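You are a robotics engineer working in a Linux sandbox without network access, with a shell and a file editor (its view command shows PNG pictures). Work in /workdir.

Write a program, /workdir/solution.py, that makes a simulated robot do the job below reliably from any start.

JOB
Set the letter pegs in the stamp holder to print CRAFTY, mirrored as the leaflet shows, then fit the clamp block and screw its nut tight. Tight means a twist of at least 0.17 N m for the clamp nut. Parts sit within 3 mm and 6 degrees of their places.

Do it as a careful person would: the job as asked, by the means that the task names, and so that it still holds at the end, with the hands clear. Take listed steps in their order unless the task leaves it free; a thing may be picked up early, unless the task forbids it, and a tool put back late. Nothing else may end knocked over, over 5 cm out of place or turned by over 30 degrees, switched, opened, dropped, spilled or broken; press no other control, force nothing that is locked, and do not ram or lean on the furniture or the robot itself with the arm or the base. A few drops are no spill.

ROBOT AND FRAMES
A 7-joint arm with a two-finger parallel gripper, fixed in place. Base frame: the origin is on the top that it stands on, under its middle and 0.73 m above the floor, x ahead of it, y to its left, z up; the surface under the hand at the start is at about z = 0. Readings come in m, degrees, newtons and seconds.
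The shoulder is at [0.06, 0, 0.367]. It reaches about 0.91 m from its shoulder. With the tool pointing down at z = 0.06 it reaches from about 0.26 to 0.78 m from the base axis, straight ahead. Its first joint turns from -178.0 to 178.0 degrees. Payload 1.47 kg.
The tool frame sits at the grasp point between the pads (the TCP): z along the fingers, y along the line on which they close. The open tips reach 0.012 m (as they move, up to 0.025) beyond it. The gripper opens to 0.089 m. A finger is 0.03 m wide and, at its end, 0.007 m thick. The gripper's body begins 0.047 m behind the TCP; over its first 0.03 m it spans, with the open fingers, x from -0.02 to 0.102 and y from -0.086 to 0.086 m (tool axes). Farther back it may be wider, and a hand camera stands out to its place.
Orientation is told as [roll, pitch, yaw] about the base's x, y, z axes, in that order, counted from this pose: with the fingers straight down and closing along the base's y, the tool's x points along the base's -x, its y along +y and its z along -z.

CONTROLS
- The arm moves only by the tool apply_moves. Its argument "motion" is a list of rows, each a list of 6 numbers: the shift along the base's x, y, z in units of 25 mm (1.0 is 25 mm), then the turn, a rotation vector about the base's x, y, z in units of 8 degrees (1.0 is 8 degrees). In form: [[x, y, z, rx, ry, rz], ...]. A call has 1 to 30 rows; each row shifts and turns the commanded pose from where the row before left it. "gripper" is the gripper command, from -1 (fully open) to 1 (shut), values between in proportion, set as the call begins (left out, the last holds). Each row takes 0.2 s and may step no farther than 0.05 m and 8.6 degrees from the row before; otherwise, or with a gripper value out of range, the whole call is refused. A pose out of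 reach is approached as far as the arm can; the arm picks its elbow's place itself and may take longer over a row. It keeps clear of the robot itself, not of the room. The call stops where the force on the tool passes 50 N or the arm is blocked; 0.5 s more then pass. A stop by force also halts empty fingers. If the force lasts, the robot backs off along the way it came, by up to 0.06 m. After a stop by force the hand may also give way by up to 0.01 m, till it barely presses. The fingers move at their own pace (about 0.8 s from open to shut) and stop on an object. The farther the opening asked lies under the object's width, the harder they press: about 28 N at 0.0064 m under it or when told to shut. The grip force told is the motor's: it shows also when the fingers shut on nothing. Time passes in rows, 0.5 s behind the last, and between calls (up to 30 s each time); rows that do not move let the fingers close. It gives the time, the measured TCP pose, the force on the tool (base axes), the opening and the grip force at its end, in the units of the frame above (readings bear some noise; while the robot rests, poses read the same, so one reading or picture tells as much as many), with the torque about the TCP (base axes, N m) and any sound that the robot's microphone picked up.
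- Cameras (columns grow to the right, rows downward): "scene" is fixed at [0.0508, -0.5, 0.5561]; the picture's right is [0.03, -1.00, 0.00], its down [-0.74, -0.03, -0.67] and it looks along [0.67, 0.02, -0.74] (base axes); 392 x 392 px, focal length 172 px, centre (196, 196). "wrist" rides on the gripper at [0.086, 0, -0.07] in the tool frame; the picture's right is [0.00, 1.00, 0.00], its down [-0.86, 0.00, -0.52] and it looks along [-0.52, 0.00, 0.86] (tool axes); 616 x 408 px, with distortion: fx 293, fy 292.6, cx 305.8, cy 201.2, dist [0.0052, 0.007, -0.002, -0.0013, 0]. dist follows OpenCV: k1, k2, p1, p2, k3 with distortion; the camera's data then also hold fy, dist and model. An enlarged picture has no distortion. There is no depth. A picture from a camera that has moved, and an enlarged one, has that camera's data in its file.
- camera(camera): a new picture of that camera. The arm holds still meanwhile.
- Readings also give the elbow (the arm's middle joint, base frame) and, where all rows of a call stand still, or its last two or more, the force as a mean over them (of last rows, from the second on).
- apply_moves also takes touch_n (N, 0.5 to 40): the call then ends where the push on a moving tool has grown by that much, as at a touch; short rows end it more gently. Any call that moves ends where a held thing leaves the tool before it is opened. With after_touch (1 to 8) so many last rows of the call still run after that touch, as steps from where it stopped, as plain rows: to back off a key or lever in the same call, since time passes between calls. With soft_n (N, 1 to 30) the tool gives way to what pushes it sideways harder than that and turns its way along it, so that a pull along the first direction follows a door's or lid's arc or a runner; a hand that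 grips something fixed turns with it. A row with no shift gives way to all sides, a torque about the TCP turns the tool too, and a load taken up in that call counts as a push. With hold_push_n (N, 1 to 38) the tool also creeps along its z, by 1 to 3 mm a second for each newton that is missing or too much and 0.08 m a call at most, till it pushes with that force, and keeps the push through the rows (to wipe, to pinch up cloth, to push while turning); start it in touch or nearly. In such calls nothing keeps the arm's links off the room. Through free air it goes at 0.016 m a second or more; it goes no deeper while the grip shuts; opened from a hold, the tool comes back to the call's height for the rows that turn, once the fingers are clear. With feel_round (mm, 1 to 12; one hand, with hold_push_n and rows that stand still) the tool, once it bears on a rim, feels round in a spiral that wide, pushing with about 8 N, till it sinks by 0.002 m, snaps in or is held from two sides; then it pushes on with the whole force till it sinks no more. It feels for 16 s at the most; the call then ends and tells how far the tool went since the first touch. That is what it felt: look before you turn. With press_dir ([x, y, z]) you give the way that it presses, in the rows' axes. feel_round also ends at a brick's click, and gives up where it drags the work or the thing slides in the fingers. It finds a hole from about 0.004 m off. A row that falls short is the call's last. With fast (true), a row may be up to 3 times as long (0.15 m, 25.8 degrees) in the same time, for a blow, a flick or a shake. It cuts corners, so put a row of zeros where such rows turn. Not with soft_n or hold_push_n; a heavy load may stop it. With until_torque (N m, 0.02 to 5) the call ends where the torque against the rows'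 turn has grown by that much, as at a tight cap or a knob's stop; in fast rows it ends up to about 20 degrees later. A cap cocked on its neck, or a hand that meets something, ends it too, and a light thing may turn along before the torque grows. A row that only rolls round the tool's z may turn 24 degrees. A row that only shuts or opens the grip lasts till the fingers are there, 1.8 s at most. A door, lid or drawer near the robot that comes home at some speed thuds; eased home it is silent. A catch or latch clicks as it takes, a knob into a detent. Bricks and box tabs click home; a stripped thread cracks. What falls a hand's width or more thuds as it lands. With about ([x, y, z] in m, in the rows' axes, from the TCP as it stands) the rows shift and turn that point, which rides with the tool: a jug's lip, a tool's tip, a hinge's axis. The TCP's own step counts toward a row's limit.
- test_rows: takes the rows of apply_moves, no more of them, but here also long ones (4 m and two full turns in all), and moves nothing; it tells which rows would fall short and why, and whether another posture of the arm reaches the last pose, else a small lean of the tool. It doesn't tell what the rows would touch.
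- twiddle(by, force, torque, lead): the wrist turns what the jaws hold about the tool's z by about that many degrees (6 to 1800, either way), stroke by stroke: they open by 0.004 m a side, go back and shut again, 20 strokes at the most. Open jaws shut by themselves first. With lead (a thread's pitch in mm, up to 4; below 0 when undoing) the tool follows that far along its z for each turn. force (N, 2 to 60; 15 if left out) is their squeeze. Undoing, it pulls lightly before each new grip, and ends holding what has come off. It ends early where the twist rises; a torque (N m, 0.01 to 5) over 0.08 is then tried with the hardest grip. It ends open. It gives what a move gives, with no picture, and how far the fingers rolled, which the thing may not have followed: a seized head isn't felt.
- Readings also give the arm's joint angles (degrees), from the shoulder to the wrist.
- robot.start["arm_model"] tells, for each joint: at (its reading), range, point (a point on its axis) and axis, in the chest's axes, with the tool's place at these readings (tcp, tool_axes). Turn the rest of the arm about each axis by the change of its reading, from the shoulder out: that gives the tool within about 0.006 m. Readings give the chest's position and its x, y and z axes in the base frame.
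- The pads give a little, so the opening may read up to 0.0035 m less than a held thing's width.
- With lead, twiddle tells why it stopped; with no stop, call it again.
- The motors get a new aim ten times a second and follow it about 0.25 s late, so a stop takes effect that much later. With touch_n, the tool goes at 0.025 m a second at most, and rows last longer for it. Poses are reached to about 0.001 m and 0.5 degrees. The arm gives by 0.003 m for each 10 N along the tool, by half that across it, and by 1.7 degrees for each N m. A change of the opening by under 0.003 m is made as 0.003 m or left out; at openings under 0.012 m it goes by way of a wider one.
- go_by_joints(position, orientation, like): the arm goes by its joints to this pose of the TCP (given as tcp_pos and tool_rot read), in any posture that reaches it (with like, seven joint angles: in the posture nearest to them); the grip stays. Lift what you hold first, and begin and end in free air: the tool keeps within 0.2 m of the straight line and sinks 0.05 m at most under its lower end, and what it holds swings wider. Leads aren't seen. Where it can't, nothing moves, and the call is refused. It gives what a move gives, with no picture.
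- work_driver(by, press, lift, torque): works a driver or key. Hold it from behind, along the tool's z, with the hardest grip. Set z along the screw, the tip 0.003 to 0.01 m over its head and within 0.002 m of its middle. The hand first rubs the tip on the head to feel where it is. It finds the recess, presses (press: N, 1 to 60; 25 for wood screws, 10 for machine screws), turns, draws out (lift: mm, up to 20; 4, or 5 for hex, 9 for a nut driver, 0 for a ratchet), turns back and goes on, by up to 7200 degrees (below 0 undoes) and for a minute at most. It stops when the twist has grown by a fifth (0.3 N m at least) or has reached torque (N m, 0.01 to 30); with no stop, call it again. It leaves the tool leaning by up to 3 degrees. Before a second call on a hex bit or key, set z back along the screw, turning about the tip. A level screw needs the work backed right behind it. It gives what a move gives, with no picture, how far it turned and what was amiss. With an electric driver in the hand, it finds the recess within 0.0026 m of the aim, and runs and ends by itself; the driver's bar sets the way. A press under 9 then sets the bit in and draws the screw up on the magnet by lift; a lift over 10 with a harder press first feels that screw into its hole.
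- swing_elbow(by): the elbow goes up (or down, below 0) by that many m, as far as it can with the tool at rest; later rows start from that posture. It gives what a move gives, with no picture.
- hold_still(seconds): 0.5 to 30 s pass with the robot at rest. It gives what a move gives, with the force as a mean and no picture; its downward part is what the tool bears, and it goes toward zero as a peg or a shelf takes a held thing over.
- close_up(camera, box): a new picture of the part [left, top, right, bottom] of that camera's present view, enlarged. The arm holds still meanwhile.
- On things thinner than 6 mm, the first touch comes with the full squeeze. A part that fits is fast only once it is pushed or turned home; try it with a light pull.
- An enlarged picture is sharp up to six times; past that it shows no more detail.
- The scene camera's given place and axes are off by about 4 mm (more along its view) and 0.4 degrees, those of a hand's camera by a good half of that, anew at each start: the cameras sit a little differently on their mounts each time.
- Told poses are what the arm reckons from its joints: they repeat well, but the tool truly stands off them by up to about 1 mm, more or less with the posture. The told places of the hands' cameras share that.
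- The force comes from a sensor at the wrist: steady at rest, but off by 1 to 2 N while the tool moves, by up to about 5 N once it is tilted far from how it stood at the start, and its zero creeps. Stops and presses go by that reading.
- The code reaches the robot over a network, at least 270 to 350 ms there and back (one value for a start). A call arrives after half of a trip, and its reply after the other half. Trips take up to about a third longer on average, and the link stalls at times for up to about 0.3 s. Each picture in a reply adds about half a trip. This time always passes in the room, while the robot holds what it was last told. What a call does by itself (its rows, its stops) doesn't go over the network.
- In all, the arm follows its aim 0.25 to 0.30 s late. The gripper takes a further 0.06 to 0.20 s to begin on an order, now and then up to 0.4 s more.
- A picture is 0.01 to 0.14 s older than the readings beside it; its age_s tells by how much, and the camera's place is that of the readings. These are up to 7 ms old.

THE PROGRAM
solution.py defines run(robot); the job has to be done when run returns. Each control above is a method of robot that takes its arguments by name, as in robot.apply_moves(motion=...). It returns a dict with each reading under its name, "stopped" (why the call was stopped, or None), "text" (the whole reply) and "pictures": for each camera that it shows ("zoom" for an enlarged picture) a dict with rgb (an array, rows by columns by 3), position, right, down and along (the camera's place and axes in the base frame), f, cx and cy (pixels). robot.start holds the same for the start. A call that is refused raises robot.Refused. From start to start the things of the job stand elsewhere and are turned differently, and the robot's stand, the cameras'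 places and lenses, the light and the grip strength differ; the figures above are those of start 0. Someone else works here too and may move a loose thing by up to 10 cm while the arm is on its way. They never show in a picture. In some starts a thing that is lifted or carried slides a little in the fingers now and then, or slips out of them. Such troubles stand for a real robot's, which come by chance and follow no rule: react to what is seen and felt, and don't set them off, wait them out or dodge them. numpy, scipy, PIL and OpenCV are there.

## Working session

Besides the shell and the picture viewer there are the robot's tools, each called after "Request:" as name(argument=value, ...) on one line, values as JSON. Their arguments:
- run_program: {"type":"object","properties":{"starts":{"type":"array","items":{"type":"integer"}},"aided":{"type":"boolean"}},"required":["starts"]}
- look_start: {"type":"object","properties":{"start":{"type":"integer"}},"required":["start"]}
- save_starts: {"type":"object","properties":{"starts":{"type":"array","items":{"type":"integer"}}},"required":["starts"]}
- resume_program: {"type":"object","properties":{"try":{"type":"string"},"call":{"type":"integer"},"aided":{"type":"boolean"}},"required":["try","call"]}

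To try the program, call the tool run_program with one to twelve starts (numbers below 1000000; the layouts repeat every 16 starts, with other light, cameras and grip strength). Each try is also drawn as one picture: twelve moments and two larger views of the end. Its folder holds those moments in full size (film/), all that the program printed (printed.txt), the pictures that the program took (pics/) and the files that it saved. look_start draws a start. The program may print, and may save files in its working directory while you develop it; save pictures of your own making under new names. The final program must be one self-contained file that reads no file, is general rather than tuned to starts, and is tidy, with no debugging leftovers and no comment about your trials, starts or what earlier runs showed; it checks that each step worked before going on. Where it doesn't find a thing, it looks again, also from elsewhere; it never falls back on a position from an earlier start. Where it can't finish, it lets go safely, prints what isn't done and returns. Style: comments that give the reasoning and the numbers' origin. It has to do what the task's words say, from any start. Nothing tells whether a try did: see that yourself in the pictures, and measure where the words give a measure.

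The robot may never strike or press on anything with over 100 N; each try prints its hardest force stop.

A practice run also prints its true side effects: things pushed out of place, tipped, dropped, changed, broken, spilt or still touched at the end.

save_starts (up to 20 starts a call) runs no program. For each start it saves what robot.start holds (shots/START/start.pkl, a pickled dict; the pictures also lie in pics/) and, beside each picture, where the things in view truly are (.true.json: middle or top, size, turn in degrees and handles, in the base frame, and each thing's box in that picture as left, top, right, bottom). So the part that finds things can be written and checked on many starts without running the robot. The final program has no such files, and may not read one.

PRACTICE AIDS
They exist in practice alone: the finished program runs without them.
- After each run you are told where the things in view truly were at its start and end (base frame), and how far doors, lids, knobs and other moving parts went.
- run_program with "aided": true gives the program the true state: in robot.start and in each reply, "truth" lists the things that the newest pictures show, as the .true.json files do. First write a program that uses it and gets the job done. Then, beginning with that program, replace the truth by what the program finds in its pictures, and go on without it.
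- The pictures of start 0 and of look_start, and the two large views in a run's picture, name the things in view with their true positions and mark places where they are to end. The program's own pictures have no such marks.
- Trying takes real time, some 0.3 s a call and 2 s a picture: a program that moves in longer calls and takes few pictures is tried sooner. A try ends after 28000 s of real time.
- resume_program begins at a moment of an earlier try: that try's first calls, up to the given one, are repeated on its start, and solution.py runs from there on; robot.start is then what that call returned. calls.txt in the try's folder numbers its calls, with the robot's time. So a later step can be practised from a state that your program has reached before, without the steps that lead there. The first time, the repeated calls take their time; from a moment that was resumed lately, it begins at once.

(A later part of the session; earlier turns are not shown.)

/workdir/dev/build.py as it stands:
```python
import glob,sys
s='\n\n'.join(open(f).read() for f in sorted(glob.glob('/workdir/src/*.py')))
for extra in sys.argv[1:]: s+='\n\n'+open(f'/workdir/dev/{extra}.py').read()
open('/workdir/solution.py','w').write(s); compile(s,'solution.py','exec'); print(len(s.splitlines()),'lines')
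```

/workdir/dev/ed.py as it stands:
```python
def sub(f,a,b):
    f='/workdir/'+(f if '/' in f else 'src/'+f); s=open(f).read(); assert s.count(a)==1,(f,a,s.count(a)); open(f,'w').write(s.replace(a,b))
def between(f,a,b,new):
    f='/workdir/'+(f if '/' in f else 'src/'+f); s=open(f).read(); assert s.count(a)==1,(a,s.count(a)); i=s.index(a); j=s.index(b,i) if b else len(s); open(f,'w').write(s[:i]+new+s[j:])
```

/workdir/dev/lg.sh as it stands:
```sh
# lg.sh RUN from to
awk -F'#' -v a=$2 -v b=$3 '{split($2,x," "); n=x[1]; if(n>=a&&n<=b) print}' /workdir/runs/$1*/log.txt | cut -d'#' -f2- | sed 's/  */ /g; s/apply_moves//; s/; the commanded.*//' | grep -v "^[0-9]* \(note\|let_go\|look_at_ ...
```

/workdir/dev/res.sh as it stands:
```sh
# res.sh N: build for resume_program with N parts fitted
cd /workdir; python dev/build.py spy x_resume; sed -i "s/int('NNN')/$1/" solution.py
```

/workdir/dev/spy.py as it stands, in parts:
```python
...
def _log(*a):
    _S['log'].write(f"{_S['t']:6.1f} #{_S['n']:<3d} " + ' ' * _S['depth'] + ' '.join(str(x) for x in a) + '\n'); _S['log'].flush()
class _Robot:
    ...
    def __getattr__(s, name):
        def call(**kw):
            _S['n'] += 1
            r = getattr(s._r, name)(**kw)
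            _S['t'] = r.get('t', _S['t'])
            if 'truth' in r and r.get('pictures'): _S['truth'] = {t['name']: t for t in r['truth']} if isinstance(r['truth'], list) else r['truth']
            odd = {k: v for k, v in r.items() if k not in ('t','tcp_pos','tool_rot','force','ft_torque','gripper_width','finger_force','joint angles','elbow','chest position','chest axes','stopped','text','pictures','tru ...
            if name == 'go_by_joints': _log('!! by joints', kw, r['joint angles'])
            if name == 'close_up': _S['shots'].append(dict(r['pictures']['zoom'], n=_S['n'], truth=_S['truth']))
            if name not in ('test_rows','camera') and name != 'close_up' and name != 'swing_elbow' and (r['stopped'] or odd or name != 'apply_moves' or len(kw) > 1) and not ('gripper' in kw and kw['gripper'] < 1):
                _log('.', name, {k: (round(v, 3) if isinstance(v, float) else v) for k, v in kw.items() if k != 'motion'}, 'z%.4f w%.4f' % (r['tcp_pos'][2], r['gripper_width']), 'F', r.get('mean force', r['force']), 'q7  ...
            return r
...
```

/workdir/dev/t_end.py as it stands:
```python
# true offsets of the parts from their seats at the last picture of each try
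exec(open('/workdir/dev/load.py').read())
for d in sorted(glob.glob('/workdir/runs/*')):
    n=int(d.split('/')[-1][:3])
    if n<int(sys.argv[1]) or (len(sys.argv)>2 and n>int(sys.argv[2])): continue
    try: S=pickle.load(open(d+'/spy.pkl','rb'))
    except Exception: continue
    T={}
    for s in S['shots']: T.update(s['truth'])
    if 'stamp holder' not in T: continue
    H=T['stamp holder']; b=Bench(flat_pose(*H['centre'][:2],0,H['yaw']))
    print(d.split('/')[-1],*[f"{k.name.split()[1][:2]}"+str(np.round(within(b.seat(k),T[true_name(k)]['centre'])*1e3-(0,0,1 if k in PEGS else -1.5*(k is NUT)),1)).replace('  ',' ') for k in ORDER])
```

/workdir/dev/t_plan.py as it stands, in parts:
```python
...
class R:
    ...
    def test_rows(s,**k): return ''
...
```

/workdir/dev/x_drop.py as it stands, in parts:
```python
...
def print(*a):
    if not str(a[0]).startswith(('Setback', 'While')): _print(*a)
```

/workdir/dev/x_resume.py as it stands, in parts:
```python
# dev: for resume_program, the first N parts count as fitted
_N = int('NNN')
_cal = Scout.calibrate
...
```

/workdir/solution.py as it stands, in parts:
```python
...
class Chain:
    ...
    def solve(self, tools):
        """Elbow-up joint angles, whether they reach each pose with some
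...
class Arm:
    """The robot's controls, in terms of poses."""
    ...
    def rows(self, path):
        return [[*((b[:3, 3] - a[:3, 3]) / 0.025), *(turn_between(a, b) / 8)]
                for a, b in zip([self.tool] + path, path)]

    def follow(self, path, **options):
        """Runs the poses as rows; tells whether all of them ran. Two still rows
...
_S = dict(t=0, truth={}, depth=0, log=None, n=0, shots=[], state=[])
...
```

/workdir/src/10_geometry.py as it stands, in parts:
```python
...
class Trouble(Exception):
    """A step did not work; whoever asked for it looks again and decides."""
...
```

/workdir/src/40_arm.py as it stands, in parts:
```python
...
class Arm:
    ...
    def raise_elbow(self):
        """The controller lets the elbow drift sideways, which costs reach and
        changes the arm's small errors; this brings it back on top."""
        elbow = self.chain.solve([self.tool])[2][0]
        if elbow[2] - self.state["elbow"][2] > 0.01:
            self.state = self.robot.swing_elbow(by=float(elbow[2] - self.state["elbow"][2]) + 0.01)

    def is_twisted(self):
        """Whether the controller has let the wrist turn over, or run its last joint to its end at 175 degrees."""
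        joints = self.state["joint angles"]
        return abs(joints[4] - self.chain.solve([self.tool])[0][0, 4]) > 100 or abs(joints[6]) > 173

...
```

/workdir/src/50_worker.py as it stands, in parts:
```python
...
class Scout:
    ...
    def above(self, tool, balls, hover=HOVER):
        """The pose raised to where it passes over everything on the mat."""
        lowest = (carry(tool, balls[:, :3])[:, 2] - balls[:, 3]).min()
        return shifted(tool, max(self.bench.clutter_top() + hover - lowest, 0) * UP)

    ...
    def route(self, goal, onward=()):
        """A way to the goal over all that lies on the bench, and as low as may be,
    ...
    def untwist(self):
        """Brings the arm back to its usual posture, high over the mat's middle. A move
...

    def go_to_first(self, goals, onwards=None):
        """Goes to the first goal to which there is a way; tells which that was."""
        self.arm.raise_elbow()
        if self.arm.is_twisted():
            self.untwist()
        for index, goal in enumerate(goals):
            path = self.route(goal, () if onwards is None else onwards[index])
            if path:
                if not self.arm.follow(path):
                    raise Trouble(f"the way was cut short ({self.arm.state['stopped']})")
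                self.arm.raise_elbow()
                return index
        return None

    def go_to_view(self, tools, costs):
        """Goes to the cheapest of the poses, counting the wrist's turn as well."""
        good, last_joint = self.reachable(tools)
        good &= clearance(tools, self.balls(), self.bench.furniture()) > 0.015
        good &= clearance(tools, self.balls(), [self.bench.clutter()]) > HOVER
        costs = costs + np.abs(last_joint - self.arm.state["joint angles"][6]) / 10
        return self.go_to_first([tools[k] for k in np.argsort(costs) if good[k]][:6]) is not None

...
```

```bash
cd /workdir; sh dev/lg.sh 034 20 90 | grep -v "^[0-9]* [.=] *\(peg\|clamp\)" | head -50; python dev/t_end.py 34; sh dev/res.sh 3
```

```text
31 = mount [0.9 1.8 8.1] holder z 0.2 [-0.7 -0.6] dyaw -0.21
31 pick peg T
31 examine peg T
41 ~ askew x3 peg T 0.91 [86. 97. 8. 50. 99.] at [-56.4 -43.6 15.2] err [-0.7 0.1 1.1] dyaw 150.1 tilt 90/90
41 !! the hand cannot get at peg T
41 !! the hand cannot get at peg T
41 pick peg F
41 examine peg F
51 ~ askew x3 peg F 0.94 [ 96. 89. 0. 150. 100.] at [-81.8 -62.8 24.1] err [-1.2 0.4 1.1] dyaw -0.5 tilt 0/0
55 = fitting w 20 hold [ 9.5 0. 25. ] pitch 0
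57 .  {'touch_n': 5} z0.0475 w0.0339 F [-0.07, 0.22, 0.31] q7 -148 
58 .  {'gripper': 1.0} z0.0476 w0.0199 F [-0.12, 0.33, 0.76] q7 -148 
59 .  {'touch_n': 12} z0.1146 w0.0199 F [0.12, 0.27, 0.12] q7 -134 
59 set_down
59 bring_over_spot
62 ~ held 0.92 [ 92. 88. 0. 50. 100.] was [ 9.2 0. 24.6] true [ 9.1 -0.3 23.5]
62 = hold [ 9.2 0. 24.6] swivel 0.0 err [ 0.3 0.1 -0.1] dyaw 0.0 tilt 0/0
64 .  {'touch_n': 4} z0.0478 w0.0199 F [-0.33, 1.42, 3.54] q7 -146 stopped in row 4: touch
67 pick peg T
67 examine peg T
78 ~ askew x3 peg T 0.90 [83. 97. 4. 50. 99.] at [-56.5 -43.8 15. ] err [-0.8 0.2 1. ] dyaw -165.0 tilt 90/90
82 = turning w 36 hold [ 6. 0. 26.2] pitch 10
84 .  {'touch_n': 5} z0.0389 w0.0499 F [-0.11, 0.17, 0.41] q7 -77 
85 .  {'gripper': 1.0} z0.0391 w0.0359 F [-0.03, 0.33, 0.59] q7 -77 
86 .  {'touch_n': 12} z0.1063 w0.0359 F [0.13, 0.48, 0.36] q7 -61 
86 set_down
86 bring_over_spot
89 ~ held 0.73 [ 88. 100. 51. 0. 100.] was [ 6.1 0. 26.6] true [ 7.4 0.2 26.6]
89 = hold [ 5.8 0. 27.7] swivel -0.0 err [-1.5 -0.3 -1.4] dyaw -96.0 tilt 90/90
034_start53 Y[0. 0. 0.] T[-1. 0. 0.] F[-1. -1. 0.] A[-1. -1. 0.] R[-1. -1. 0.] C[-0. -1. 0.] bl[-1. -1. 0.] nu[ 0. 0. -0.]
2068 lines
```

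Request:
resume_program(try="032_start78", call=412, aided=true)

```text
start 78: the program ran to its end; ended at 1308 s after 198 calls; force stops 0; side effects: none; picture: runs/035_start78/film.png
truly, at the start (base frame, m): red letter peg middle [0.672, 0.373, 0.018], turned -36.0 degrees; white letter peg middle [0.122, 0.428, 0.024], turned -115.0 degrees; orange letter peg middle [0.405, 0.391, 0.024], turned 159.0 degrees; blue letter peg middle [-0.025, 0.274, 0.008], turned -160.0 degrees; yellow letter peg middle [0.333, 0.43, 0.024], turned 112.0 degrees; green letter peg middle [0.301, 0.231, 0.024], turned -35.0 degrees; clamp block middle [0.543, 0.267, 0.016], turned 96.0 degrees; clamp nut middle [0.341, 0.486, 0.006], turned 82.0 degrees; stamp holder middle [0.305, 0.33, 0.033], turned 0.0 degrees; stamp project board middle [0.305, 0.33, 0.007], turned 0.0 degrees; purple letter peg middle [0.075, 0.4, 0.024], turned 90.0 degrees; stamp leaflet middle [0.252, 0.613, 0.133], turned 0.0 degrees; pink letter peg middle [0.445, 0.26, 0.024], turned 0.0 degrees
truly, at the end (base frame, m): red letter peg middle [0.237, 0.329, 0.046], turned 0.0 degrees; white letter peg middle [0.253, 0.329, 0.046], turned 0.0 degrees; orange letter peg middle [0.268, 0.329, 0.046], turned 0.0 degrees; blue letter peg middle [0.284, 0.329, 0.046], turned 0.0 degrees; yellow letter peg middle [0.3, 0.329, 0.046], turned 0.0 degrees; green letter peg middle [0.316, 0.329, 0.046], turned 0.0 degrees; clamp block middle [0.351, 0.329, 0.038], turned 0.0 degrees; clamp nut middle [0.365, 0.329, 0.054], turned -159.0 degrees; stamp holder middle [0.305, 0.33, 0.033], turned 0.0 degrees; stamp project board middle [0.305, 0.33, 0.007], turned 0.0 degrees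; pink letter peg middle [0.445, 0.26, 0.024], turned 0.0 degrees; stamp leaflet middle [0.252, 0.613, 0.133], turned 0.0 degrees; purple letter peg middle [0.075, 0.4, 0.024], turned 90.0 degrees; sample on an easel middle [0.677, 0.61, 0.119], turned -12.0 degrees
Setback: the way was cut short (None).
While freeing the hand: something holds the hand down.
The stamp is set and its nut is tight.
t 1308 cpu 19 calls 196
```

```bash
cd /workdir; grep -n "!!\|out of reach" runs/035_start78/log.txt | cut -c1-330; sed -n 1,12p runs/035_start78/log.txt | cut -c1-200; grep -n "" runs/035_start78/calls.txt | sed -n 411,432p
```

```text
4: 795.1 #5     !! by joints {'position': [0.3040000000000011, 0.3280000000000012, 0.3], 'orientation': [0.0, 0.0, -132.82525588538994], 'like': [53.15594796804791, -9.74223584419975, 0.1688609066338756, 132.13027239617176, 0.03834487574727771, 57.604385886190016, 6.136106994958425]} [54.5, -10.0, -0.9, 132.4, -0.4, 57.4, 6.6]
20: 869.9 #48    . apply_moves {} z0.1033 w0.0446 F [0.5, 0.1, 0.2] q7 176  {'out of reach, approached as far as the arm can': 'row 4 (row 4: joint 7 at its end (1 is at the shoulder); short by 0.002 m and 8.0 degrees)'}
21: 869.9 #48    !! the way was cut short (None)
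22: 869.9 #48   !! the way was cut short (None)
24: 873.2 #51   . apply_moves {} z0.1074 w0.0446 F [0.4, 0.4, 0.1] q7 175  {'out of reach, approached as far as the arm can': 'row 1 (row 1: joint 7 at its end (1 is at the shoulder); short by 0.013 m and 1.0 degrees)'}
27: 882.8 #54    !! by joints {'position': [0.30493591221826655, 0.3283624808045017, 0.29999999999999993], 'orientation': [0.0, 0.0, -132.88151714738842], 'like': [53.082655521566046, -9.579148852383947, 0.16757520237774945, 131.9659124318532, 0.037511077480795824, 57.60565997579082, 6.118336007650129]} [53.6, -9.5, -0.2, 131.9,
   0.0 #0   survey
   0.0 #0    find_mat
 788.6 #3    untwist
 795.1 #5     !! by joints {'position': [0.3040000000000011, 0.3280000000000012, 0.3], 'orientation': [0.0, 0.0, -132.82525588538994], 'like': [53.15594796804791, -9.74223584419975, 0.1688609066338756
 795.1 #5     . go_by_joints {'position': [0.3040000000000011, 0.3280000000000012, 0.3], 'orientation': [0.0, 0.0, -132.82525588538994], 'like': [53.15594796804791, -9.74223584419975, 0.16886090663387
 818.4 #23   calibrate
 838.6 #36    = mount [-2.4  1.  -2.4] holder z 0.1 [-0.1 -0.6] dyaw 0.00
 838.6 #36   note
 838.6 #36    = peg C 0.95 at [   0.2 -101.1   23. ] err [ 1.2 -0.7  0. ] dyaw 1.4 tilt 0/0
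 838.6 #36    = clamp block 0.95 at [238.  -62.4  16. ] err [-0.1 -1.   0. ] dyaw -0.1 tilt 0/0
 838.6 #36    = peg R 0.90 at [ 27.8 100.8  23. ] err [-0.3 -0.8  0. ] dyaw 0.6 tilt 0/0
 838.6 #36    = peg E 0.89 at [-229.5   71.5   23. ] err [ 0.4 -0.2  0. ] dyaw -0.1 tilt 0/0
411:411 782.7 s apply_moves
412:412 784.4 s apply_moves
413:413 784.8 s camera
414:414 786.2 s apply_moves
415:415 786.5 s camera
416:416 787.0 s camera
417:417 788.6 s swing_elbow
418:418 790.7 s apply_moves
419:419 795.1 s go_by_joints
420:420 795.5 s test_rows
421:421 800.1 s apply_moves
422:422 801.6 s swing_elbow
423:423 801.9 s close_up
424:424 802.4 s close_up
425:425 803.0 s test_rows
426:426 808.6 s apply_moves
427:427 809.0 s close_up
428:428 809.5 s close_up
429:429 810.1 s test_rows
430:430 813.4 s apply_moves
431:431 814.7 s swing_elbow
432:432 815.1 s close_up
```

```bash
cd /workdir; cat > dev/x_probe.py <<'EOF'
_cf = Arm.can_follow
def cf(self, path):
    picks = np.unique(np.linspace(0, len(path) - 1, 30).round().astype(int))
    r = self.robot.test_rows(motion=self.rows([path[k] for k in picks]))
    if _S['n'] > 44:
        print(len(path), {k: v for k, v in r.items() if k != 'text'}); print(np.array(self.state['joint angles']))
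        print(self.chain.solve(path[::3])[0])
        for k in range(0, len(path) - 1, 3):
            self.follow(path[k:min(k + 3, len(path) - 1)]); print(np.array(self.state['joint angles']))
        raise SystemError
    return "would fall short" not in r
Arm.can_follow = cf
EOF
python dev/build.py spy x_resume x_probe;  sed -i "s/int('NNN')/3/" solution.py; sed -n 14,20p runs/035_start78/log.txt | cut -c1-150
```

```text
2082 lines
 838.6 #36    = peg A 0.82 at [-13.5 -44.3  14. ] err [0.  0.9 0. ] dyaw 175.8 tilt 90/90
 838.6 #36    = peg P 0.77 at [139.9 -69.5  23. ] err [-0.1 -1.2  0. ] dyaw 0.2 tilt 0/0
 838.6 #36  pick peg A
 838.6 #36   come_over peg A
 838.6 #36    examine peg A
 857.8 #45     ~ askew x3 peg A 0.97 [96. 97.  0. 50. 92.] at [-14.5 -44.4  14.4] err [-0.1 -1.   0.4] dyaw 99.0 tilt 90/90
 869.9 #48    . apply_moves {} z0.1033 w0.0446 F [0.5, 0.1, 0.2] q7 176  {'out of reach, approached as far as the arm can': 'row 4 (row 4: joint 7 at 
```

Request:
resume_program(try="032_start78", call=412, aided=true)

```text
start 78: the program ran to its end; ended at 882 s after 59 calls; force stops 0; side effects: none; picture: runs/036_start78/film.png
truly, at the start (base frame, m): red letter peg middle [0.672, 0.373, 0.018], turned -36.0 degrees; white letter peg middle [0.122, 0.428, 0.024], turned -115.0 degrees; orange letter peg middle [0.405, 0.391, 0.024], turned 159.0 degrees; blue letter peg middle [-0.025, 0.274, 0.008], turned -160.0 degrees; yellow letter peg middle [0.333, 0.43, 0.024], turned 112.0 degrees; green letter peg middle [0.301, 0.231, 0.024], turned -35.0 degrees; clamp block middle [0.543, 0.267, 0.016], turned 96.0 degrees; clamp nut middle [0.341, 0.486, 0.006], turned 82.0 degrees; stamp holder middle [0.305, 0.33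, 0.033], turned 0.0 degrees; stamp project board middle [0.305, 0.33, 0.007], turned 0.0 degrees; purple letter peg middle [0.075, 0.4, 0.024], turned 90.0 degrees; stamp leaflet middle [0.252, 0.613, 0.133], turned 0.0 degrees; pink letter peg middle [0.445, 0.26, 0.024], turned 0.0 degrees
truly, at the end (base frame, m): red letter peg middle [0.236, 0.329, 0.046], turned 0.0 degrees; white letter peg middle [0.252, 0.329, 0.046], turned 0.0 degrees; orange letter peg middle [0.268, 0.329, 0.046], turned 0.0 degrees; blue letter peg middle [0.291, 0.284, 0.014], turned 93.0 degrees; yellow letter peg middle [0.333, 0.43, 0.024], turned 112.0 degrees; green letter peg middle [0.304, 0.228, 0.024], turned -38.0 degrees; clamp block middle [0.543, 0.267, 0.016], turned 96.0 degrees; clamp nut middle [0.341, 0.486, 0.006], turned 82.0 degrees; stamp holder middle [0.305, 0.329, 0.033], turned 0.0 degrees; stamp project board middle [0.305, 0.33, 0.007], turned 0.0 degrees; pink letter peg middle [0.445, 0.26, 0.024], turned 0.0 degrees; purple letter peg middle [0.075, 0.4, 0.024], turned 90.0 degrees; stamp leaflet middle [0.252, 0.613, 0.133], turned 0.0 degrees
4], 'yaw': 0.0, 'tilt': 0, 'foot_top_z': [0.0, 0.014]}, {'name': 'pink letter peg', 'centre': [0.445, 0.26, 0.024], 'size': [0.016, 0.02, 0.036], 'yaw': 0.0, 'tilt': 0, 'foot_top_z': [0.006, 0.042]}, {'name': 'purple letter peg', 'centre': [0.075, 0.4, 0.024], 'size': [0.016, 0.02, 0.036], 'yaw': 90.0, 'tilt': 0, 'foot_top_z': [0.006, 0.042]}, {'name': 'stamp leaflet', 'centre': [0.252, 0.613, 0.133], 'size': [0.42, 0.193, 0.265], 'yaw': 0.0, 'tilt': 0, 'foot_top_z': [0.0, 0.265]}], 'pictures': {}}
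[  91.9  -10.1  -43.4  165.1 -113.9   16.6  -51.8]
[[  51.8   -5.7   -3.4  162.5 -119.7    9.4  -35.8]
 [  68.5    1.8    6.   174.3   42.7  -23.6 -147.6]
 [  63.6    0.3    2.1  174.9   26.6  -20.1 -116.7]
 [  54.    -0.     0.5  174.5    4.   -17.3  -81.6]
 [  42.2    1.6   -0.3  171.9  -25.3  -15.6  -41.1]
 [  61.1    3.     1.4  156.7  105.1    2.4 -127.4]
 [  55.3    3.     3.6  157.6   93.7    6.9  -95.6]
 [  50.7    3.7    4.1  157.2   86.2   11.5  -68. ]
 [  46.2    4.8    4.6  156.1   80.6   16.1  -42.4]
 [  41.8    6.4    5.2  154.5   76.1   20.6  -17.7]
 [  37.6    8.4    5.8  152.6   72.4   24.9    6.5]
 [  33.7   10.7    6.4  150.4   69.    29.1   30.4]]
[  96.5   -7.4  -51.1  162.6 -117.    11.4  -27.4]
[ 103.1   -1.3  -59.4  157.1 -130.5    2.4   10.5]
[  70.9    4.1  -20.9  149.2 -166.1   -3.7   76.9]
[  24.7    6.7   24.6  146.9 -175.9   -5.4  108.3]
[   0.8   11.5   38.3  146.5 -152.7   -6.3   97.4]
[  -2.5   15.    35.7  145.6 -141.3   -9.2  103.7]
[  -2.6   17.8   31.   145.5 -129.4  -12.   111. ]
[   4.3   20.1   21.4  143.1 -125.   -17.3  128.2]
[  14.    22.7    9.6  140.3 -121.4  -23.3  147.5]
[  19.2   25.9    2.   137.8 -118.5  -29.2  167. ]
[ 74.   47.5 -55.7 137.8 -91.7 -65.7 175.6]
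[ 73.9  47.5 -55.7 137.8 -91.7 -65.7 175.6]
d, use = self.come_over(kind, doubtful)
                ~~~~~~~~~~~~~~^^^^^^^^^^^^^^^^
  File "solution.py", line 2001, in outer
    r = inner(self, *a, **k)
  File "solution.py", line 1580, in come_over
    if self.go_to_first([self.above(tool, balls)], [[tool]]) is not None:
       ~~~~~~~~~~~~~~~~^^^^^^^^^^^^^^^^^^^^^^^^^^^^^^^^^^^^^
  File "solution.py", line 1369, in go_to_first
    path = self.route(goal, () if onwards is None else onwards[index])
  File "solution.py", line 1348, in route
    if room(path) > least and arm.can_follow([*path, *onward]):
                              ~~~~~~~~~~~~~~^^^^^^^^^^^^^^^^^^
  File "solution.py", line 2080, in cf
    raise SystemError
SystemError

t 882 cpu 9 calls 57
```

```bash
cd /workdir; head -c 700 runs/036_start78/printed.txt; python - <<'EOF'
exec(open('/workdir/dev/ed.py').read())
between('50_worker.py', '    def go_to_first(', '    def go_to_view(', '''    def go_to_first(self, goals, onwards=None):
        """Goes to the first goal to which there is a way; tells which that was. If the
        wrist turns over on the way, the arm falls short, and begins anew from above."""
        arm = self.arm
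        for _ in range(2):
            arm.raise_elbow()
            if arm.is_twisted():
                self.untwist()
            paths = (self.route(goal, () if onwards is None else onwards[k]) for k, goal in enumerate(goals))
            index, path = next(((k, path) for k, path in enumerate(paths) if path), (None, None))
            if path is None or arm.follow(path):
                arm.raise_elbow()
                return index
            if arm.state["stopped"]:
                break
        raise Trouble(f"the way was cut short ({arm.state['stopped'] or 'out of reach'})")

''')
sub('dev/spy.py', "            if name == 'go_by_joints': _log('!! by joints', kw, r['joint angles'])\n", "            if name == 'go_by_joints': _log('!! by joints', r['joint angles'])\n")
sub('dev/spy.py', "if name not in ('test_rows','camera')", "if name not in ('test_rows','camera','go_by_joints')")
EOF
sh dev/res.sh 3
```

```text
36 {'stopped': None, 'every row is in reach': '', 'truth': [{'name': 'red letter peg', 'centre': [0.236, 0.329, 0.046], 'size': [0.016, 0.02, 0.036], 'yaw': 0.0, 'tilt': 0, 'foot_top_z': [0.028, 0.064]}, {'name': 'white letter peg', 'centre': [0.252, 0.329, 0.046], 'size': [0.016, 0.02, 0.036], 'yaw': 0.0, 'tilt': 0, 'foot_top_z': [0.028, 0.064]}, {'name': 'orange letter peg', 'centre': [0.268, 0.329, 0.046], 'size': [0.016, 0.02, 0.036], 'yaw': 0.0, 'tilt': 0, 'foot_top_z': [0.028, 0.064]}, {'name': 'blue letter peg', 'centre': [0.291, 0.284, 0.014], 'size': [0.016, 0.02, 0.036], 'yaw': 93.0, 'tilt': 90, 'foot_top_z': [0.006, 0.022]}, {'name': 'yellow letter peg', 'centre': [0.333, 0.43, 0.2071 lines
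```

Request:
resume_program(try="032_start78", call=412, aided=true)

```text
start 78: the program ran to its end; ended at 1282 s after 188 calls; force stops 0; side effects: none; picture: runs/037_start78/film.png
truly, at the start (base frame, m): red letter peg middle [0.672, 0.373, 0.018], turned -36.0 degrees; white letter peg middle [0.122, 0.428, 0.024], turned -115.0 degrees; orange letter peg middle [0.405, 0.391, 0.024], turned 159.0 degrees; blue letter peg middle [-0.025, 0.274, 0.008], turned -160.0 degrees; yellow letter peg middle [0.333, 0.43, 0.024], turned 112.0 degrees; green letter peg middle [0.301, 0.231, 0.024], turned -35.0 degrees; clamp block middle [0.543, 0.267, 0.016], turned 96.0 degrees; clamp nut middle [0.341, 0.486, 0.006], turned 82.0 degrees; stamp holder middle [0.305, 0.33, 0.033], turned 0.0 degrees; stamp project board middle [0.305, 0.33, 0.007], turned 0.0 degrees; purple letter peg middle [0.075, 0.4, 0.024], turned 90.0 degrees; stamp leaflet middle [0.252, 0.613, 0.133], turned 0.0 degrees; pink letter peg middle [0.445, 0.26, 0.024], turned 0.0 degrees
truly, at the end (base frame, m): red letter peg middle [0.237, 0.329, 0.046], turned 0.0 degrees; white letter peg middle [0.253, 0.329, 0.046], turned 0.0 degrees; orange letter peg middle [0.268, 0.329, 0.046], turned 0.0 degrees; blue letter peg middle [0.284, 0.329, 0.046], turned 0.0 degrees; yellow letter peg middle [0.3, 0.329, 0.046], turned 0.0 degrees; green letter peg middle [0.317, 0.329, 0.046], turned 0.0 degrees; clamp block middle [0.351, 0.329, 0.038], turned 0.0 degrees; clamp nut middle [0.365, 0.33, 0.054], turned -162.0 degrees; stamp holder middle [0.305, 0.329, 0.033], turned 0.0 degrees; stamp project board middle [0.305, 0.33, 0.007], turned 0.0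 degrees; pink letter peg middle [0.445, 0.26, 0.024], turned 0.0 degrees; purple letter peg middle [0.075, 0.4, 0.024], turned 90.0 degrees; stamp leaflet middle [0.252, 0.613, 0.133], turned 0.0 degrees
The stamp is set and its nut is tight.
t 1282 cpu 19 calls 186
```

```bash
cd /workdir; cp -r src backup/src_$(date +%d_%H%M); cat dev/x_drop.py; python dev/build.py spy x_drop
```

```text
# dev: lets each part fall over the holder once, to practise the recovery
_lu = Fitter.line_up
_TODO = set(ORDER); _RNG = []
def _lu2(self, kind, offset=0.0):
    tool = _lu(self, kind, offset)
    if not _RNG: _RNG.append(np.random.default_rng(int(abs(self.mount[0, 3]) * 1e8)))
    if kind in _TODO:
        _TODO.discard(kind); r = _RNG[0]
        goal = shifted(self.arm.tool, self.bench.holder[:3, :3] @ (r.uniform(-.04, .03), r.uniform(-.014, .014), r.uniform(0, .02)))
        goal[:3, :3] = turn(UP, r.uniform(-35, 35)) @ goal[:3, :3]
        self.arm.move(goal); self.arm.open_to(0.05); self.arm.open_to(0); _log('!! FORCED DROP', kind.name)
        self.check_grip()
    return tool
Fitter.line_up = _lu2
_print = print
def print(*a):
    if not str(a[0]).startswith(('Setback', 'While')): _print(*a)
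2076 lines
```

Request:
run_program(starts=[67,76,91,84], aided=true)

```text
start 67: the program ran to its end; ended at 1603 s after 856 calls; force stops 0; side effects: none; picture: runs/038_start67/film.png
truly, at the start (base frame, m): red letter peg middle [0.747, -0.062, 0.018], turned -26.0 degrees; white letter peg middle [0.431, 0.042, 0.024], turned 1.0 degrees; orange letter peg middle [0.669, -0.154, 0.024], turned 134.0 degrees; blue letter peg middle [0.625, 0.073, 0.01], turned -70.0 degrees; yellow letter peg middle [0.842, -0.24, 0.018], turned 128.0 degrees; green letter peg middle [0.432, -0.103, 0.024], turned -115.0 degrees; clamp block middle [0.71, -0.14, 0.016], turned -36.0 degrees; clamp nut middle [0.571, 0.032, 0.012], turned 62.0 degrees; stamp holder middle [0.52, -0.053, 0.033], turned -45.0 degrees; stamp project board middle [0.52, -0.053, 0.007], turned -45.0 degrees; pink letter peg middle [0.569, -0.202, 0.024], turned -45.0 degrees; stamp leaflet middle [0.718, 0.145, 0.133], turned -45.0 degrees; purple letter peg middle [0.407, 0.159, 0.024], turned 45.0 degrees
truly, at the end (base frame, m): red letter peg middle [0.472, -0.004, 0.046], turned -45.0 degrees; white letter peg middle [0.486, 0.111, 0.016], turned 0.0 degrees; orange letter peg middle [0.669, -0.154, 0.024], turned 134.0 degrees; blue letter peg middle [0.625, 0.073, 0.01], turned -70.0 degrees; yellow letter peg middle [0.842, -0.24, 0.018], turned 128.0 degrees; green letter peg middle [0.409, -0.141, 0.012], turned 45.0 degrees; clamp block middle [0.71, -0.14, 0.016], turned -36.0 degrees; clamp nut middle [0.571, 0.032, 0.012], turned 62.0 degrees; purple letter peg middle [0.407, 0.159, 0.024], turned 45.0 degrees; stamp holder middle [0.52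, -0.052, 0.033], turned -45.0 degrees; stamp project board middle [0.52, -0.053, 0.007], turned -45.0 degrees; stamp leaflet middle [0.718, 0.145, 0.133], turned -45.0 degrees; pink letter peg middle [0.569, -0.202, 0.024], turned -45.0 degrees
Stopped: too much has gone wrong. Not done: peg T, peg F, peg A, peg R, peg C, clamp block, clamp nut.
t 1603 cpu 240 calls 856

start 76: the program ran to its end; ended at 2740 s after 1291 calls; force stops 0; side effects: none; picture: runs/038_start76/film.png
truly, at the start (base frame, m): red letter peg middle [0.187, -0.661, 0.024], turned 55.0 degrees; white letter peg middle [0.145, -0.487, 0.024], turned 27.0 degrees; orange letter peg middle [0.321, -0.225, 0.024], turned -70.0 degrees; blue letter peg middle [0.141, -0.373, 0.024], turned -124.0 degrees; yellow letter peg middle [0.298, -0.739, 0.008], turned 75.0 degrees; green letter peg middle [0.387, -0.292, 0.008], turned 6.0 degrees; clamp block middle [0.279, -0.365, 0.016], turned 105.0 degrees; clamp nut middle [0.32, -0.495, 0.012], turned 13.0 degrees; purple letter peg middle [0.3, -0.175, 0.024], turned 0.0 degrees; stamp leaflet middle [0.509, -0.406, 0.133], turned -94.0 degrees
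truly, at the end (base frame, m): red letter peg middle [0.229, -0.337, 0.046], turned -90.0 degrees; white letter peg middle [0.229, -0.353, 0.046], turned -90.0 degrees; orange letter peg middle [0.229, -0.369, 0.046], turned -90.0 degrees; blue letter peg middle [0.229, -0.385, 0.046], turned -90.0 degrees; yellow letter peg middle [0.229, -0.401, 0.046], turned -90.0 degrees; green letter peg middle [0.229, -0.417, 0.046], turned -90.0 degrees; clamp block middle [0.229, -0.452, 0.038], turned -90.0 degrees; clamp nut middle [0.23, -0.464, 0.054], turned -106.0 degrees; stamp holder middle [0.23, -0.404, 0.033], turned -90.0 degrees; stamp project board middle [0.23, -0.405, 0.007], turned -90.0 degrees; pink letter peg middle [0.16, -0.545, 0.024], turned -90.0 degrees; purple letter peg middle [0.3, -0.175, 0.024], turned 0.0 degrees; stamp leaflet middle [0.509, -0.406, 0.133], turned -94.0 degrees
The stamp is set and its nut is tight.
t 2739 cpu 255 calls 1291

start 91: the program ran to its end; ended at 1724 s after 821 calls; force stops 0; side effects: none; picture: runs/038_start91/film.png
truly, at the start (base frame, m): red letter peg middle [0.358, -0.605, 0.024], turned 124.0 degrees; white letter peg middle [0.266, -0.275, 0.024], turned -78.0 degrees; orange letter peg middle [0.44, -0.453, 0.024], turned 33.0 degrees; blue letter peg middle [0.359, -0.015, 0.008], turned 143.0 degrees; yellow letter peg middle [0.421, -0.573, 0.024], turned -37.0 degrees; green letter peg middle [0.354, -0.167, 0.024], turned 16.0 degrees; clamp block middle [0.233, -0.538, 0.016], turned 36.0 degrees; clamp nut middle [0.298, -0.663, 0.007], turned -158.0 degrees; purple letter peg middle [0.4, -0.125, 0.024], turned 0.0 degrees; stamp leaflet middle [0.582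, -0.309, 0.133], turned -88.0 degrees; stamp holder middle [0.33, -0.355, 0.033], turned -90.0 degrees; stamp project board middle [0.33, -0.355, 0.007], turned -90.0 degrees
truly, at the end (base frame, m): red letter peg middle [0.329, -0.287, 0.046], turned -90.0 degrees; white letter peg middle [0.329, -0.303, 0.046], turned -90.0 degrees; orange letter peg middle [0.329, -0.319, 0.046], turned -90.0 degrees; blue letter peg middle [0.329, -0.334, 0.046], turned -90.0 degrees; yellow letter peg middle [0.329, -0.35, 0.046], turned -90.0 degrees; green letter peg middle [0.329, -0.366, 0.046], turned -90.0 degrees; clamp block middle [0.329, -0.402, 0.038], turned -90.0 degrees; clamp nut middle [0.33, -0.415, 0.054], turned 1.0 degrees; stamp holder middle [0.33, -0.355, 0.033], turned -90.0 degrees; stamp project board middle [0.33, -0.355, 0.007], turned -90.0 degrees; pink letter peg middle [0.233, -0.528, 0.014], turned 99.0 degrees; purple letter peg middle [0.4, -0.125, 0.024], turned 0.0 degrees; stamp leaflet middle [0.582, -0.309, 0.133], turned -88.0 degrees
The stamp is set and its nut is tight.
t 1724 cpu 134 calls 821

start 84: the program ran to its end; ended at 634 s after 339 calls; force stops 0; side effects: none; picture: runs/038_start84/film.png
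truly, at the start (base frame, m): red letter peg middle [0.446, -0.448, 0.018], turned -4.0 degrees; white letter peg middle [0.405, -0.14, 0.024], turned -59.0 degrees; orange letter peg middle [0.107, -0.29, 0.018], turned -81.0 degrees; blue letter peg middle [0.39, -0.073, 0.024], turned 59.0 degrees; yellow letter peg middle [0.123, -0.58, 0.008], turned 74.0 degrees; green letter peg middle [0.298, -0.466, 0.024], turned -172.0 degrees; clamp block middle [0.249, -0.093, 0.016], turned 6.0 degrees; clamp nut middle [0.266, -0.582, 0.012], turned -172.0 degrees; pink letter peg middle [0.21, -0.445, 0.024], turned -90.0 degrees; stamp holder middle [0.28, -0.305, 0.033], turned -90.0 degrees; stamp project board middle [0.28, -0.305, 0.007], turned -90.0 degrees
truly, at the end (base frame, m): red letter peg middle [0.281, -0.236, 0.046], turned -90.0 degrees; white letter peg middle [0.28, -0.252, 0.046], turned -90.0 degrees; orange letter peg middle [0.357, -0.34, 0.014], turned -34.0 degrees; blue letter peg middle [0.39, -0.073, 0.024], turned 59.0 degrees; yellow letter peg middle [0.123, -0.58, 0.008], turned 74.0 degrees; green letter peg middle [0.298, -0.466, 0.024], turned -173.0 degrees; clamp block middle [0.249, -0.093, 0.016], turned 6.0 degrees; clamp nut middle [0.266, -0.582, 0.012], turned -173.0 degrees; stamp holder middle [0.28, -0.304, 0.033], turned -90.0 degrees; stamp project board middle [0.28, -0.305, 0.007], turned -90.0 degrees; pink letter peg middle [0.21, -0.445, 0.024], turned -90.0 degrees; stamp leaflet middle [0.572, -0.333, 0.133], turned -91.0 degrees; purple letter peg middle [0.35, -0.075, 0.024], turned 0.0 degrees
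Stopped: peg T is nowhere to be seen. Not done: peg Y, peg T, peg F, peg A, peg R, peg C, clamp block, clamp nut.
t 634 cpu 60 calls 339
```

```bash
cd /workdir; grep -n "!!" runs/038_start67/log.txt | cut -c1-140 | awk '!s[$2 $4 $5 $6]++' | head -20; echo; grep -n "!!" runs/038_start84/log.txt | cut -c1-140 | awk '!s[$3]++' | head -20
```

```text
31:  91.3 #52   !! FORCED DROP peg Y
32:  91.3 #52   !! peg Y is not in the fingers
101: 275.9 #149  !! FORCED DROP peg T
102: 275.9 #149  !! peg T is not in the fingers
188: 479.2 #249     !! by joints [-17.7, 0.4, 11.2, 121.1, -0.1, 58.5, -0.6]
245: 606.8 #324   !! the hand cannot get at peg T
251: 625.3 #333   !! the hand cannot get at peg R
262: 650.6 #347   !! the hand cannot get at peg T
268: 669.1 #356   !! the hand cannot get at peg R
279: 694.8 #370   !! the hand cannot get at peg T
285: 712.9 #379   !! the hand cannot get at peg R
296: 737.7 #393   !! the hand cannot get at peg T
302: 755.9 #402   !! the hand cannot get at peg R
313: 781.0 #416   !! the hand cannot get at peg T
325: 804.8 #429   !! the hand cannot get at peg R
336: 829.8 #443   !! the hand cannot get at peg T
342: 847.9 #452   !! the hand cannot get at peg R
353: 872.4 #466   !! the hand cannot get at peg T
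359: 890.2 #475   !! the hand cannot get at peg R
370: 915.4 #489   !! the hand cannot get at peg T

30:  83.0 #49   !! FORCED DROP peg Y
109: 281.6 #150  !! FORCED DROP peg T
139: 341.2 #183  !! peg T is not in the fingers
153: 380.1 #205     !! by joints [-52.8, -16.0, -1.4, 138.1, -0.3, 57.9, -6.6]
202: 485.3 #258  !! FORCED DROP peg F
233: 555.5 #296   !! the way was cut short (stopped in row 11: the held thing left the tool; the commanded pose is now the measured one)
266: 628.4 #336   !! by joints [-54.5, -16.3, 0.2, 138.5, 0.1, 57.6, -7.0]
```

```bash
cd /workdir; sh dev/lg.sh 038_start67 149 335 | grep -v "^[0-9]* \(\. \|pick\|bring\)" | cut -c1-150
```

```text
149 !! FORCED DROP peg T
149 !! peg T is not in the fingers
149 recover
151 search peg T
155 make_out peg T
155 ~ askew x1 peg T 0.84 [ 77. 97. 23. 50. 100.] at [-43.5 5.2 51.8] err [ 0.4 -0. 4.4] dyaw -0.4 tilt 50/61
155 ~ askew x1 peg T 0.57 [ 70. 75. 44. 0. 100.] at [51.2 0.4 48.6] err [ 63. -70.5 -0.1] dyaw 8.9 tilt 133/61
155 ~ askew x1 peg T 0.61 [ 56. 56. 21. 50. 100.] at [63.3 1.4 51.1] err [ 72.6 -78.5 4. ] dyaw 73.3 tilt 26/61
155 ~ askew x1 peg T 0.52 [64. 65. 21. 0. 80.] at [-77.4 7.8 49.2] err [-21.9 25.5 0.3] dyaw 168.8 tilt 155/61
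155 ~ askew x1 peg T 0.60 [ 61. 100. 36. 0. 100.] at [-15.6 -1.8 52.6] err [ 14. -24.7 4.6] dyaw 81.5 tilt 87/61
155 ~ askew x1 peg T 0.85 [ 78. 97. 23. 50. 100.] at [-43.6 5.3 51.7] err [0.3 0. 4.3] dyaw -0.3 tilt 50/61
155 ~ askew x1 peg T 0.55 [ 55. 95. 34. 0. 100.] at [-15.8 -1.9 51.2] err [ 15.1 -26. 3.2] dyaw 75.4 tilt 94/61
155 ~ askew x1 peg T 0.67 [83. 73. 8. 0. 65.] at [-79.7 8.9 20. ] err [-22.3 28.3 -27.9] dyaw 167.1 tilt 81/61
155 ~ askew x1 peg T 0.76 [ 68. 100. 29. 37. 100.] at [-44.8 11.1 22.6] err [ 3.5 4.9 -24.6] dyaw -4.3 tilt 37/61
155 ~ askew x1 peg T 0.61 [ 64. 100. 44. 0. 100.] at [-10.3 0.9 26.4] err [ 19.7 -26.6 -21.7] dyaw 29.2 tilt 95/61
155 examine peg T
164 ~ askew x3 peg T 0.75 [ 57. 98. 11. 91. 100.] at [-42.9 5.6 49.1] err [ 1.1 -0.2 1.7] dyaw -2.4 tilt 56/61
164 examine peg T
173 ~ askew x3 peg T 0.91 [91. 87. 3. 50. 92.] at [-43.2 5.5 48.2] err [0.8 0. 0.7] dyaw 0.1 tilt 61/61
177 = peg T 0.77 at [-43.4 5.2 48.2] err [ 0.5 -0. 0.7] dyaw 0.1 tilt 61/61
177 = rough w 40 hold [-0. -0.4 22.5] pitch 0
181 set_down
181 put_aside
187 search peg T
191 = clamp nut 0.90 at [-24.5 96. 13.5] err [-0.4 -0. 0. ] dyaw -61.9 tilt 0/0
191 = peg E 0.87 at [-229.9 70.1 23. ] err [0.2 0. 0. ] dyaw 0.5 tilt 0/0
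191 = peg R 0.74 at [-139.3 91.1 16. ] err [-356. 348.7 -2. ] dyaw 51.9 tilt 90/0
191 = peg A 0.71 at [-15.9 162.2 10. ] err [-0.5 0. 0. ] dyaw -0.1 tilt 90/90
191 make_out peg T
191 ~ askew x1 peg T 0.50 [ 58. 24. 14. 42. 100.] at [-88.6 20.7 51.2] err [-14.2 -86.9 36.2] dyaw 138.9 tilt 15/90
191 ~ askew x1 peg T 0.71 [94. 97. 97. 0. 45.] at [-83.7 192. 19.6] err [110. 31.4 3.5] dyaw -91.5 tilt 93/90
191 ~ askew x1 peg T 0.61 [ 74. 100. 100. 0. 100.] at [-109.3 189.4 19.8] err [91. 47.1 2.8] dyaw -40.6 tilt 168/90
191 ~ askew x1 peg T 0.58 [ 56. 100. 93. 22. 100.] at [-138.2 186.6 22. ] err [69. 64.8 6.4] dyaw 44.7 tilt 66/90
191 ~ askew x1 peg T 0.72 [ 90. 100. 81. 0. 58.] at [-182.6 195.9 20.3] err [ 44.3 102.7 4.3] dyaw 39.1 tilt 94/90
191 ~ askew x1 peg T 0.48 [50. 95. 81. 0. 96.] at [-37.2 189.5 19.9] err [141.2 -3.2 3.9] dyaw 27.8 tilt 92/90
191 ~ askew x1 peg T 0.47 [ 46. 52. 18. 28. 100.] at [-78.2 17.9 18.6] err [ -8.6 -95.7 3.5] dyaw -149.4 tilt 29/90
191 ~ askew x1 peg T 0.54 [ 61. 100. 100. 0. 96.] at [ 9.2 188.8 19.9] err [174.5 -37.4 3. ] dyaw 129.6 tilt 156/90
191 ~ askew x1 peg T 0.59 [ 71. 100. 100. 0. 52.] at [124.6 189.3 19.8] err [ 255.5 -117.9 3.3] dyaw -32.9 tilt 117/90
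191 ~ askew x1 peg T 0.50 [59. 91. 97. 0. 93.] at [-49.5 189.9 22.3] err [134.1 4.5 5.8] dyaw 119.0 tilt 122/90
191 examine peg T
200 ~ askew x3 peg T 0.38 [40. 98. 89. 3. 45.] at [-98.4 198.8 15.2] err [104.7 46.5 -0.1] dyaw -53.5 tilt 47/90
200 examine peg T
211 ~ askew x3 peg T 0.50 [ 79. 100. 92. 0. 36.] at [-135.3 196.4 5.2] err [ 78.1 69.7 -10.8] dyaw 37.1 tilt 90/90
215 = peg E 0.87 at [-229.9 70.2 23. ] err [0.3 0.1 0. ] dyaw 1.1 tilt 0/0
215 = clamp nut 0.85 at [-24.3 96.3 13.5] err [0. 0.1 0. ] dyaw -61.9 tilt 0/0
215 = peg A 0.78 at [-16.1 162.6 10. ] err [-0.3 0.4 0. ] dyaw -0.2 tilt 90/90
215 make_out peg T
215 ~ askew x1 peg T 0.52 [ 51. 100. 61. 0. 83.] at [171.9 136.4 19.9] err [ 252.4 -189.9 4.6] dyaw 44.8 tilt 43/90
215 ~ askew x1 peg T 0.50 [34. 98. 63. 26. 98.] at [-30.9 173. 22.2] err [135.1 -19.7 7. ] dyaw -77.8 tilt 39/90
215 ~ askew x1 peg T 0.46 [ 54. 38. 9. 20. 100.] at [-81.4 16.6 18.6] err [-11.8 -94.7 3.6] dyaw -134.3 tilt 6/90
215 ~ askew x1 peg T 0.45 [ 39. 100. 61. 0. 100.] at [ 39.6 136.5 19.6] err [159.2 -96.5 4. ] dyaw 44.7 tilt 67/90
215 ~ askew x1 peg T 0.59 [ 45. 100. 90. 43. 78.] at [-101.6 191.5 19.1] err [97.2 43.6 3.8] dyaw 115.6 tilt 51/90
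215 ~ askew x1 peg T 0.45 [ 44. 100. 90. 0. 75.] at [-55.2 173.7 21.5] err [118.6 -3. 5.3] dyaw -138.1 tilt 105/90
215 ~ askew x1 peg T 0.45 [ 38. 100. 61. 0. 97.] at [-64.2 136.3 20.1] err [ 84.7 -21.9 3.3] dyaw 45.0 tilt 140/90
215 ~ askew x1 peg T 0.54 [77. 43. 13. 0. 74.] at [-83.3 8.6 21. ] err [-19.3 -99.6 5.7] dyaw 134.9 tilt 46/90
215 ~ askew x1 peg T 0.44 [55. 76. 93. 0. 90.] at [-82.4 188.9 18.7] err [110.1 27.1 2.1] dyaw 55.5 tilt 123/90
215 ~ askew x1 peg T 0.57 [ 42. 100. 91. 42. 80.] at [-101.8 191.3 19. ] err [96.9 43.6 3.7] dyaw 117.1 tilt 51/90
215 examine peg T
226 ~ askew x3 peg T 0.53 [53. 99. 87. 15. 59.] at [-109.1 198.2 17.7] err [97.2 53.3 2.7] dyaw -42.0 tilt 16/90
230 make_out peg T
230 ~ askew x1 peg T 0.65 [ 56. 78. 36. 47. 100.] at [-83.4 10.6 24. ] err [-17.8 -97.9 8.9] dyaw 137.2 tilt 24/90
230 ~ askew x1 peg T 0.20 [ 0. 100. 100. 0. 46.] at [-352.5 -184.5 20. ] err [-346.1 -44.2 4. ] dyaw -117.6 tilt 90/90
230 ~ askew x1 peg T 0.64 [ 64. 62. 35. 45. 100.] at [-83.5 1.3 23.8] err [ -24.4 -104.5 8.7] dyaw 134.9 tilt 29/90
230 ~ askew x1 peg T 0.54 [ 53. 100. 47. 0. 100.] at [-251.8 -133.9 19.7] err [-239.3 -79.9 4. ] dyaw 45.1 tilt 70/90
230 ~ askew x1 peg T 0.20 [ 0. 100. 100. 0. 100.] at [-307.8 -167.7 20. ] err [-302.7 -64.9 3.2] dyaw -161.4 tilt 144/90
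230 ~ askew x1 peg T 0.66 [ 75. 95. 36. 0. 100.] at [-38.1 -5.4 51.1] err [ 2.6 -140.3 34.9] dyaw -136.6 tilt 104/90
230 ~ askew x1 peg T 0.70 [ 70. 64. 23. 47. 100.] at [-83.5 -1. 24.4] err [ -25.7 -105.7 9.4] dyaw 135.8 tilt 4/90
230 ~ askew x1 peg T 0.50 [ 49. 47. 20. 38. 100.] at [37.7 -1.1 49. ] err [ 60.4 -191.7 33.8] dyaw 56.8 tilt 33/90
230 ~ askew x1 peg T 0.67 [ 77. 92. 25. 0. 100.] at [-20. -4.1 49.9] err [ 17.6 -153.6 34.2] dyaw 45.2 tilt 72/90
230 ~ askew x1 peg T 0.46 [ 42. 100. 70. 0. 78.] at [ -30.6 -153.4 20.1] err [ -95.9 -250.1 3.5] dyaw -13.2 tilt 126/90
230 examine peg T
239 ~ askew x3 peg T -0.03 [89. 4. 5. 74. 48.] at [-65.4 -0.6 45.6] err [ -12.6 -118.3 30.6] dyaw -45.6 tilt 0/90
239 examine peg T
247 untwist
249 !! by joints [-17.7, 0.4, 11.2, 121.1, -0.1, 58.5, -0.6]
252 ~ askew x3 peg T 0.13 [33. 22. 10. 0. 77.] at [-36. 0.8 34.6] err [ 8.4 -137.4 18.6] dyaw -136.3 tilt 90/90
256 = peg E 0.92 at [-230.5 70. 23. ] err [-0.4 0.4 0. ] dyaw -0.8 tilt 0/0
256 = peg T 0.74 at [-139.9 91. 16. ] err [-0.5 0.2 0. ] dyaw 0.2 tilt 90/90
256 review
259 ~ seated 0.98 [ 98. 97. 0. 50. 100.]
259 = False [3.2 0.3 0. ] err [ 0.6 -0.6 0.3] dyaw -0.0 tilt 0/0
262 ~ seated 0.95 [93. 96. 0. 50. 89.]
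262 = False [ 2.8 -0. 0. ] err [ 0.7 -0.6 0.3] dyaw 0.0 tilt 0/0
262 examine peg Y
271 ~ askew x3 peg Y 0.94 [ 92. 93. 0. 150. 88.] at [-65.2 -0.4 45.9] err [ 0.7 -0.3 0.9] dyaw -0.1 tilt 0/0
275 = peg Y 0.97 at [-64.6 -0. 45.9] err [ 1.4 -0.5 0.9] dyaw 0.4 tilt 0/0
275 = peg T 0.66 at [-138.5 90.7 16. ] err [ 0.4 -1.1 0. ] dyaw -0.5 tilt 90/90
275 = fitting w 20 hold [-9.5 -0. 25. ] pitch 0
279 set_down
282 ~ held 0.83 [ 68. 100. 0. 50. 100.] was [-9.4 -0. 24.5] true [-10.6 0.1 24.4]
282 = hold [-9.4 -0. 24.5] swivel 0.0 err [ 1.1 -0.3 0.9] dyaw -0.1 tilt 0/1
282 = peg R 0.67 at [-139.5 90.8 16. ] err [-356.3 348.7 -2. ] dyaw 51.9 tilt 90/0
287 examine peg Y
297 ~ askew x3 peg Y 0.94 [ 93. 94. 0. 150. 100.] at [-159.7 -10.4 23.8] err [ 0.8 -0.4 0.8] dyaw -0.3 tilt 0/0
301 = peg Y 1.00 at [-160. -10.4 23. ] err [ 0.6 -0.3 0. ] dyaw 0.1 tilt 0/0
301 = fitting w 20 hold [-9.5 -0. 25. ] pitch 0
305 fit_peg peg Y
308 ~ held 0.87 [ 79. 96. 0. 50. 100.] was [-9. -0. 24.9] true [-8.7 -0.1 23.8]
308 = hold [-9. -0. 24.9] swivel 0.0 err [-0.3 0.2 -0.1] dyaw 0.3 tilt 0/0
315 ~ seated 0.94 [ 90. 97. 1. 50. 100.]
315 = True [-0.2 0. 0. ] err [ 0.1 -0.4 0.3] dyaw -0.5 tilt 0/0
315 examine peg T
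324 ~ askew x3 peg T 0.88 [96. 69. 3. 50. 80.] at [-139. 91.1 16.9] err [ 0.3 -0.5 0.9] dyaw -0.2 tilt 90/90
324 !! the hand cannot get at peg T
324 !! the hand cannot get at peg T
324 examine peg R
333 ~ askew x3 peg R 0.72 [96. 53. 3. 21. 92.] at [-138.9 91.2 17. ] err [-355.6 350.5 -1. ] dyaw -128.1 tilt 90/0
333 !! the hand cannot get at peg R
333 !! the hand cannot get at peg R
333 recover
335 review
```

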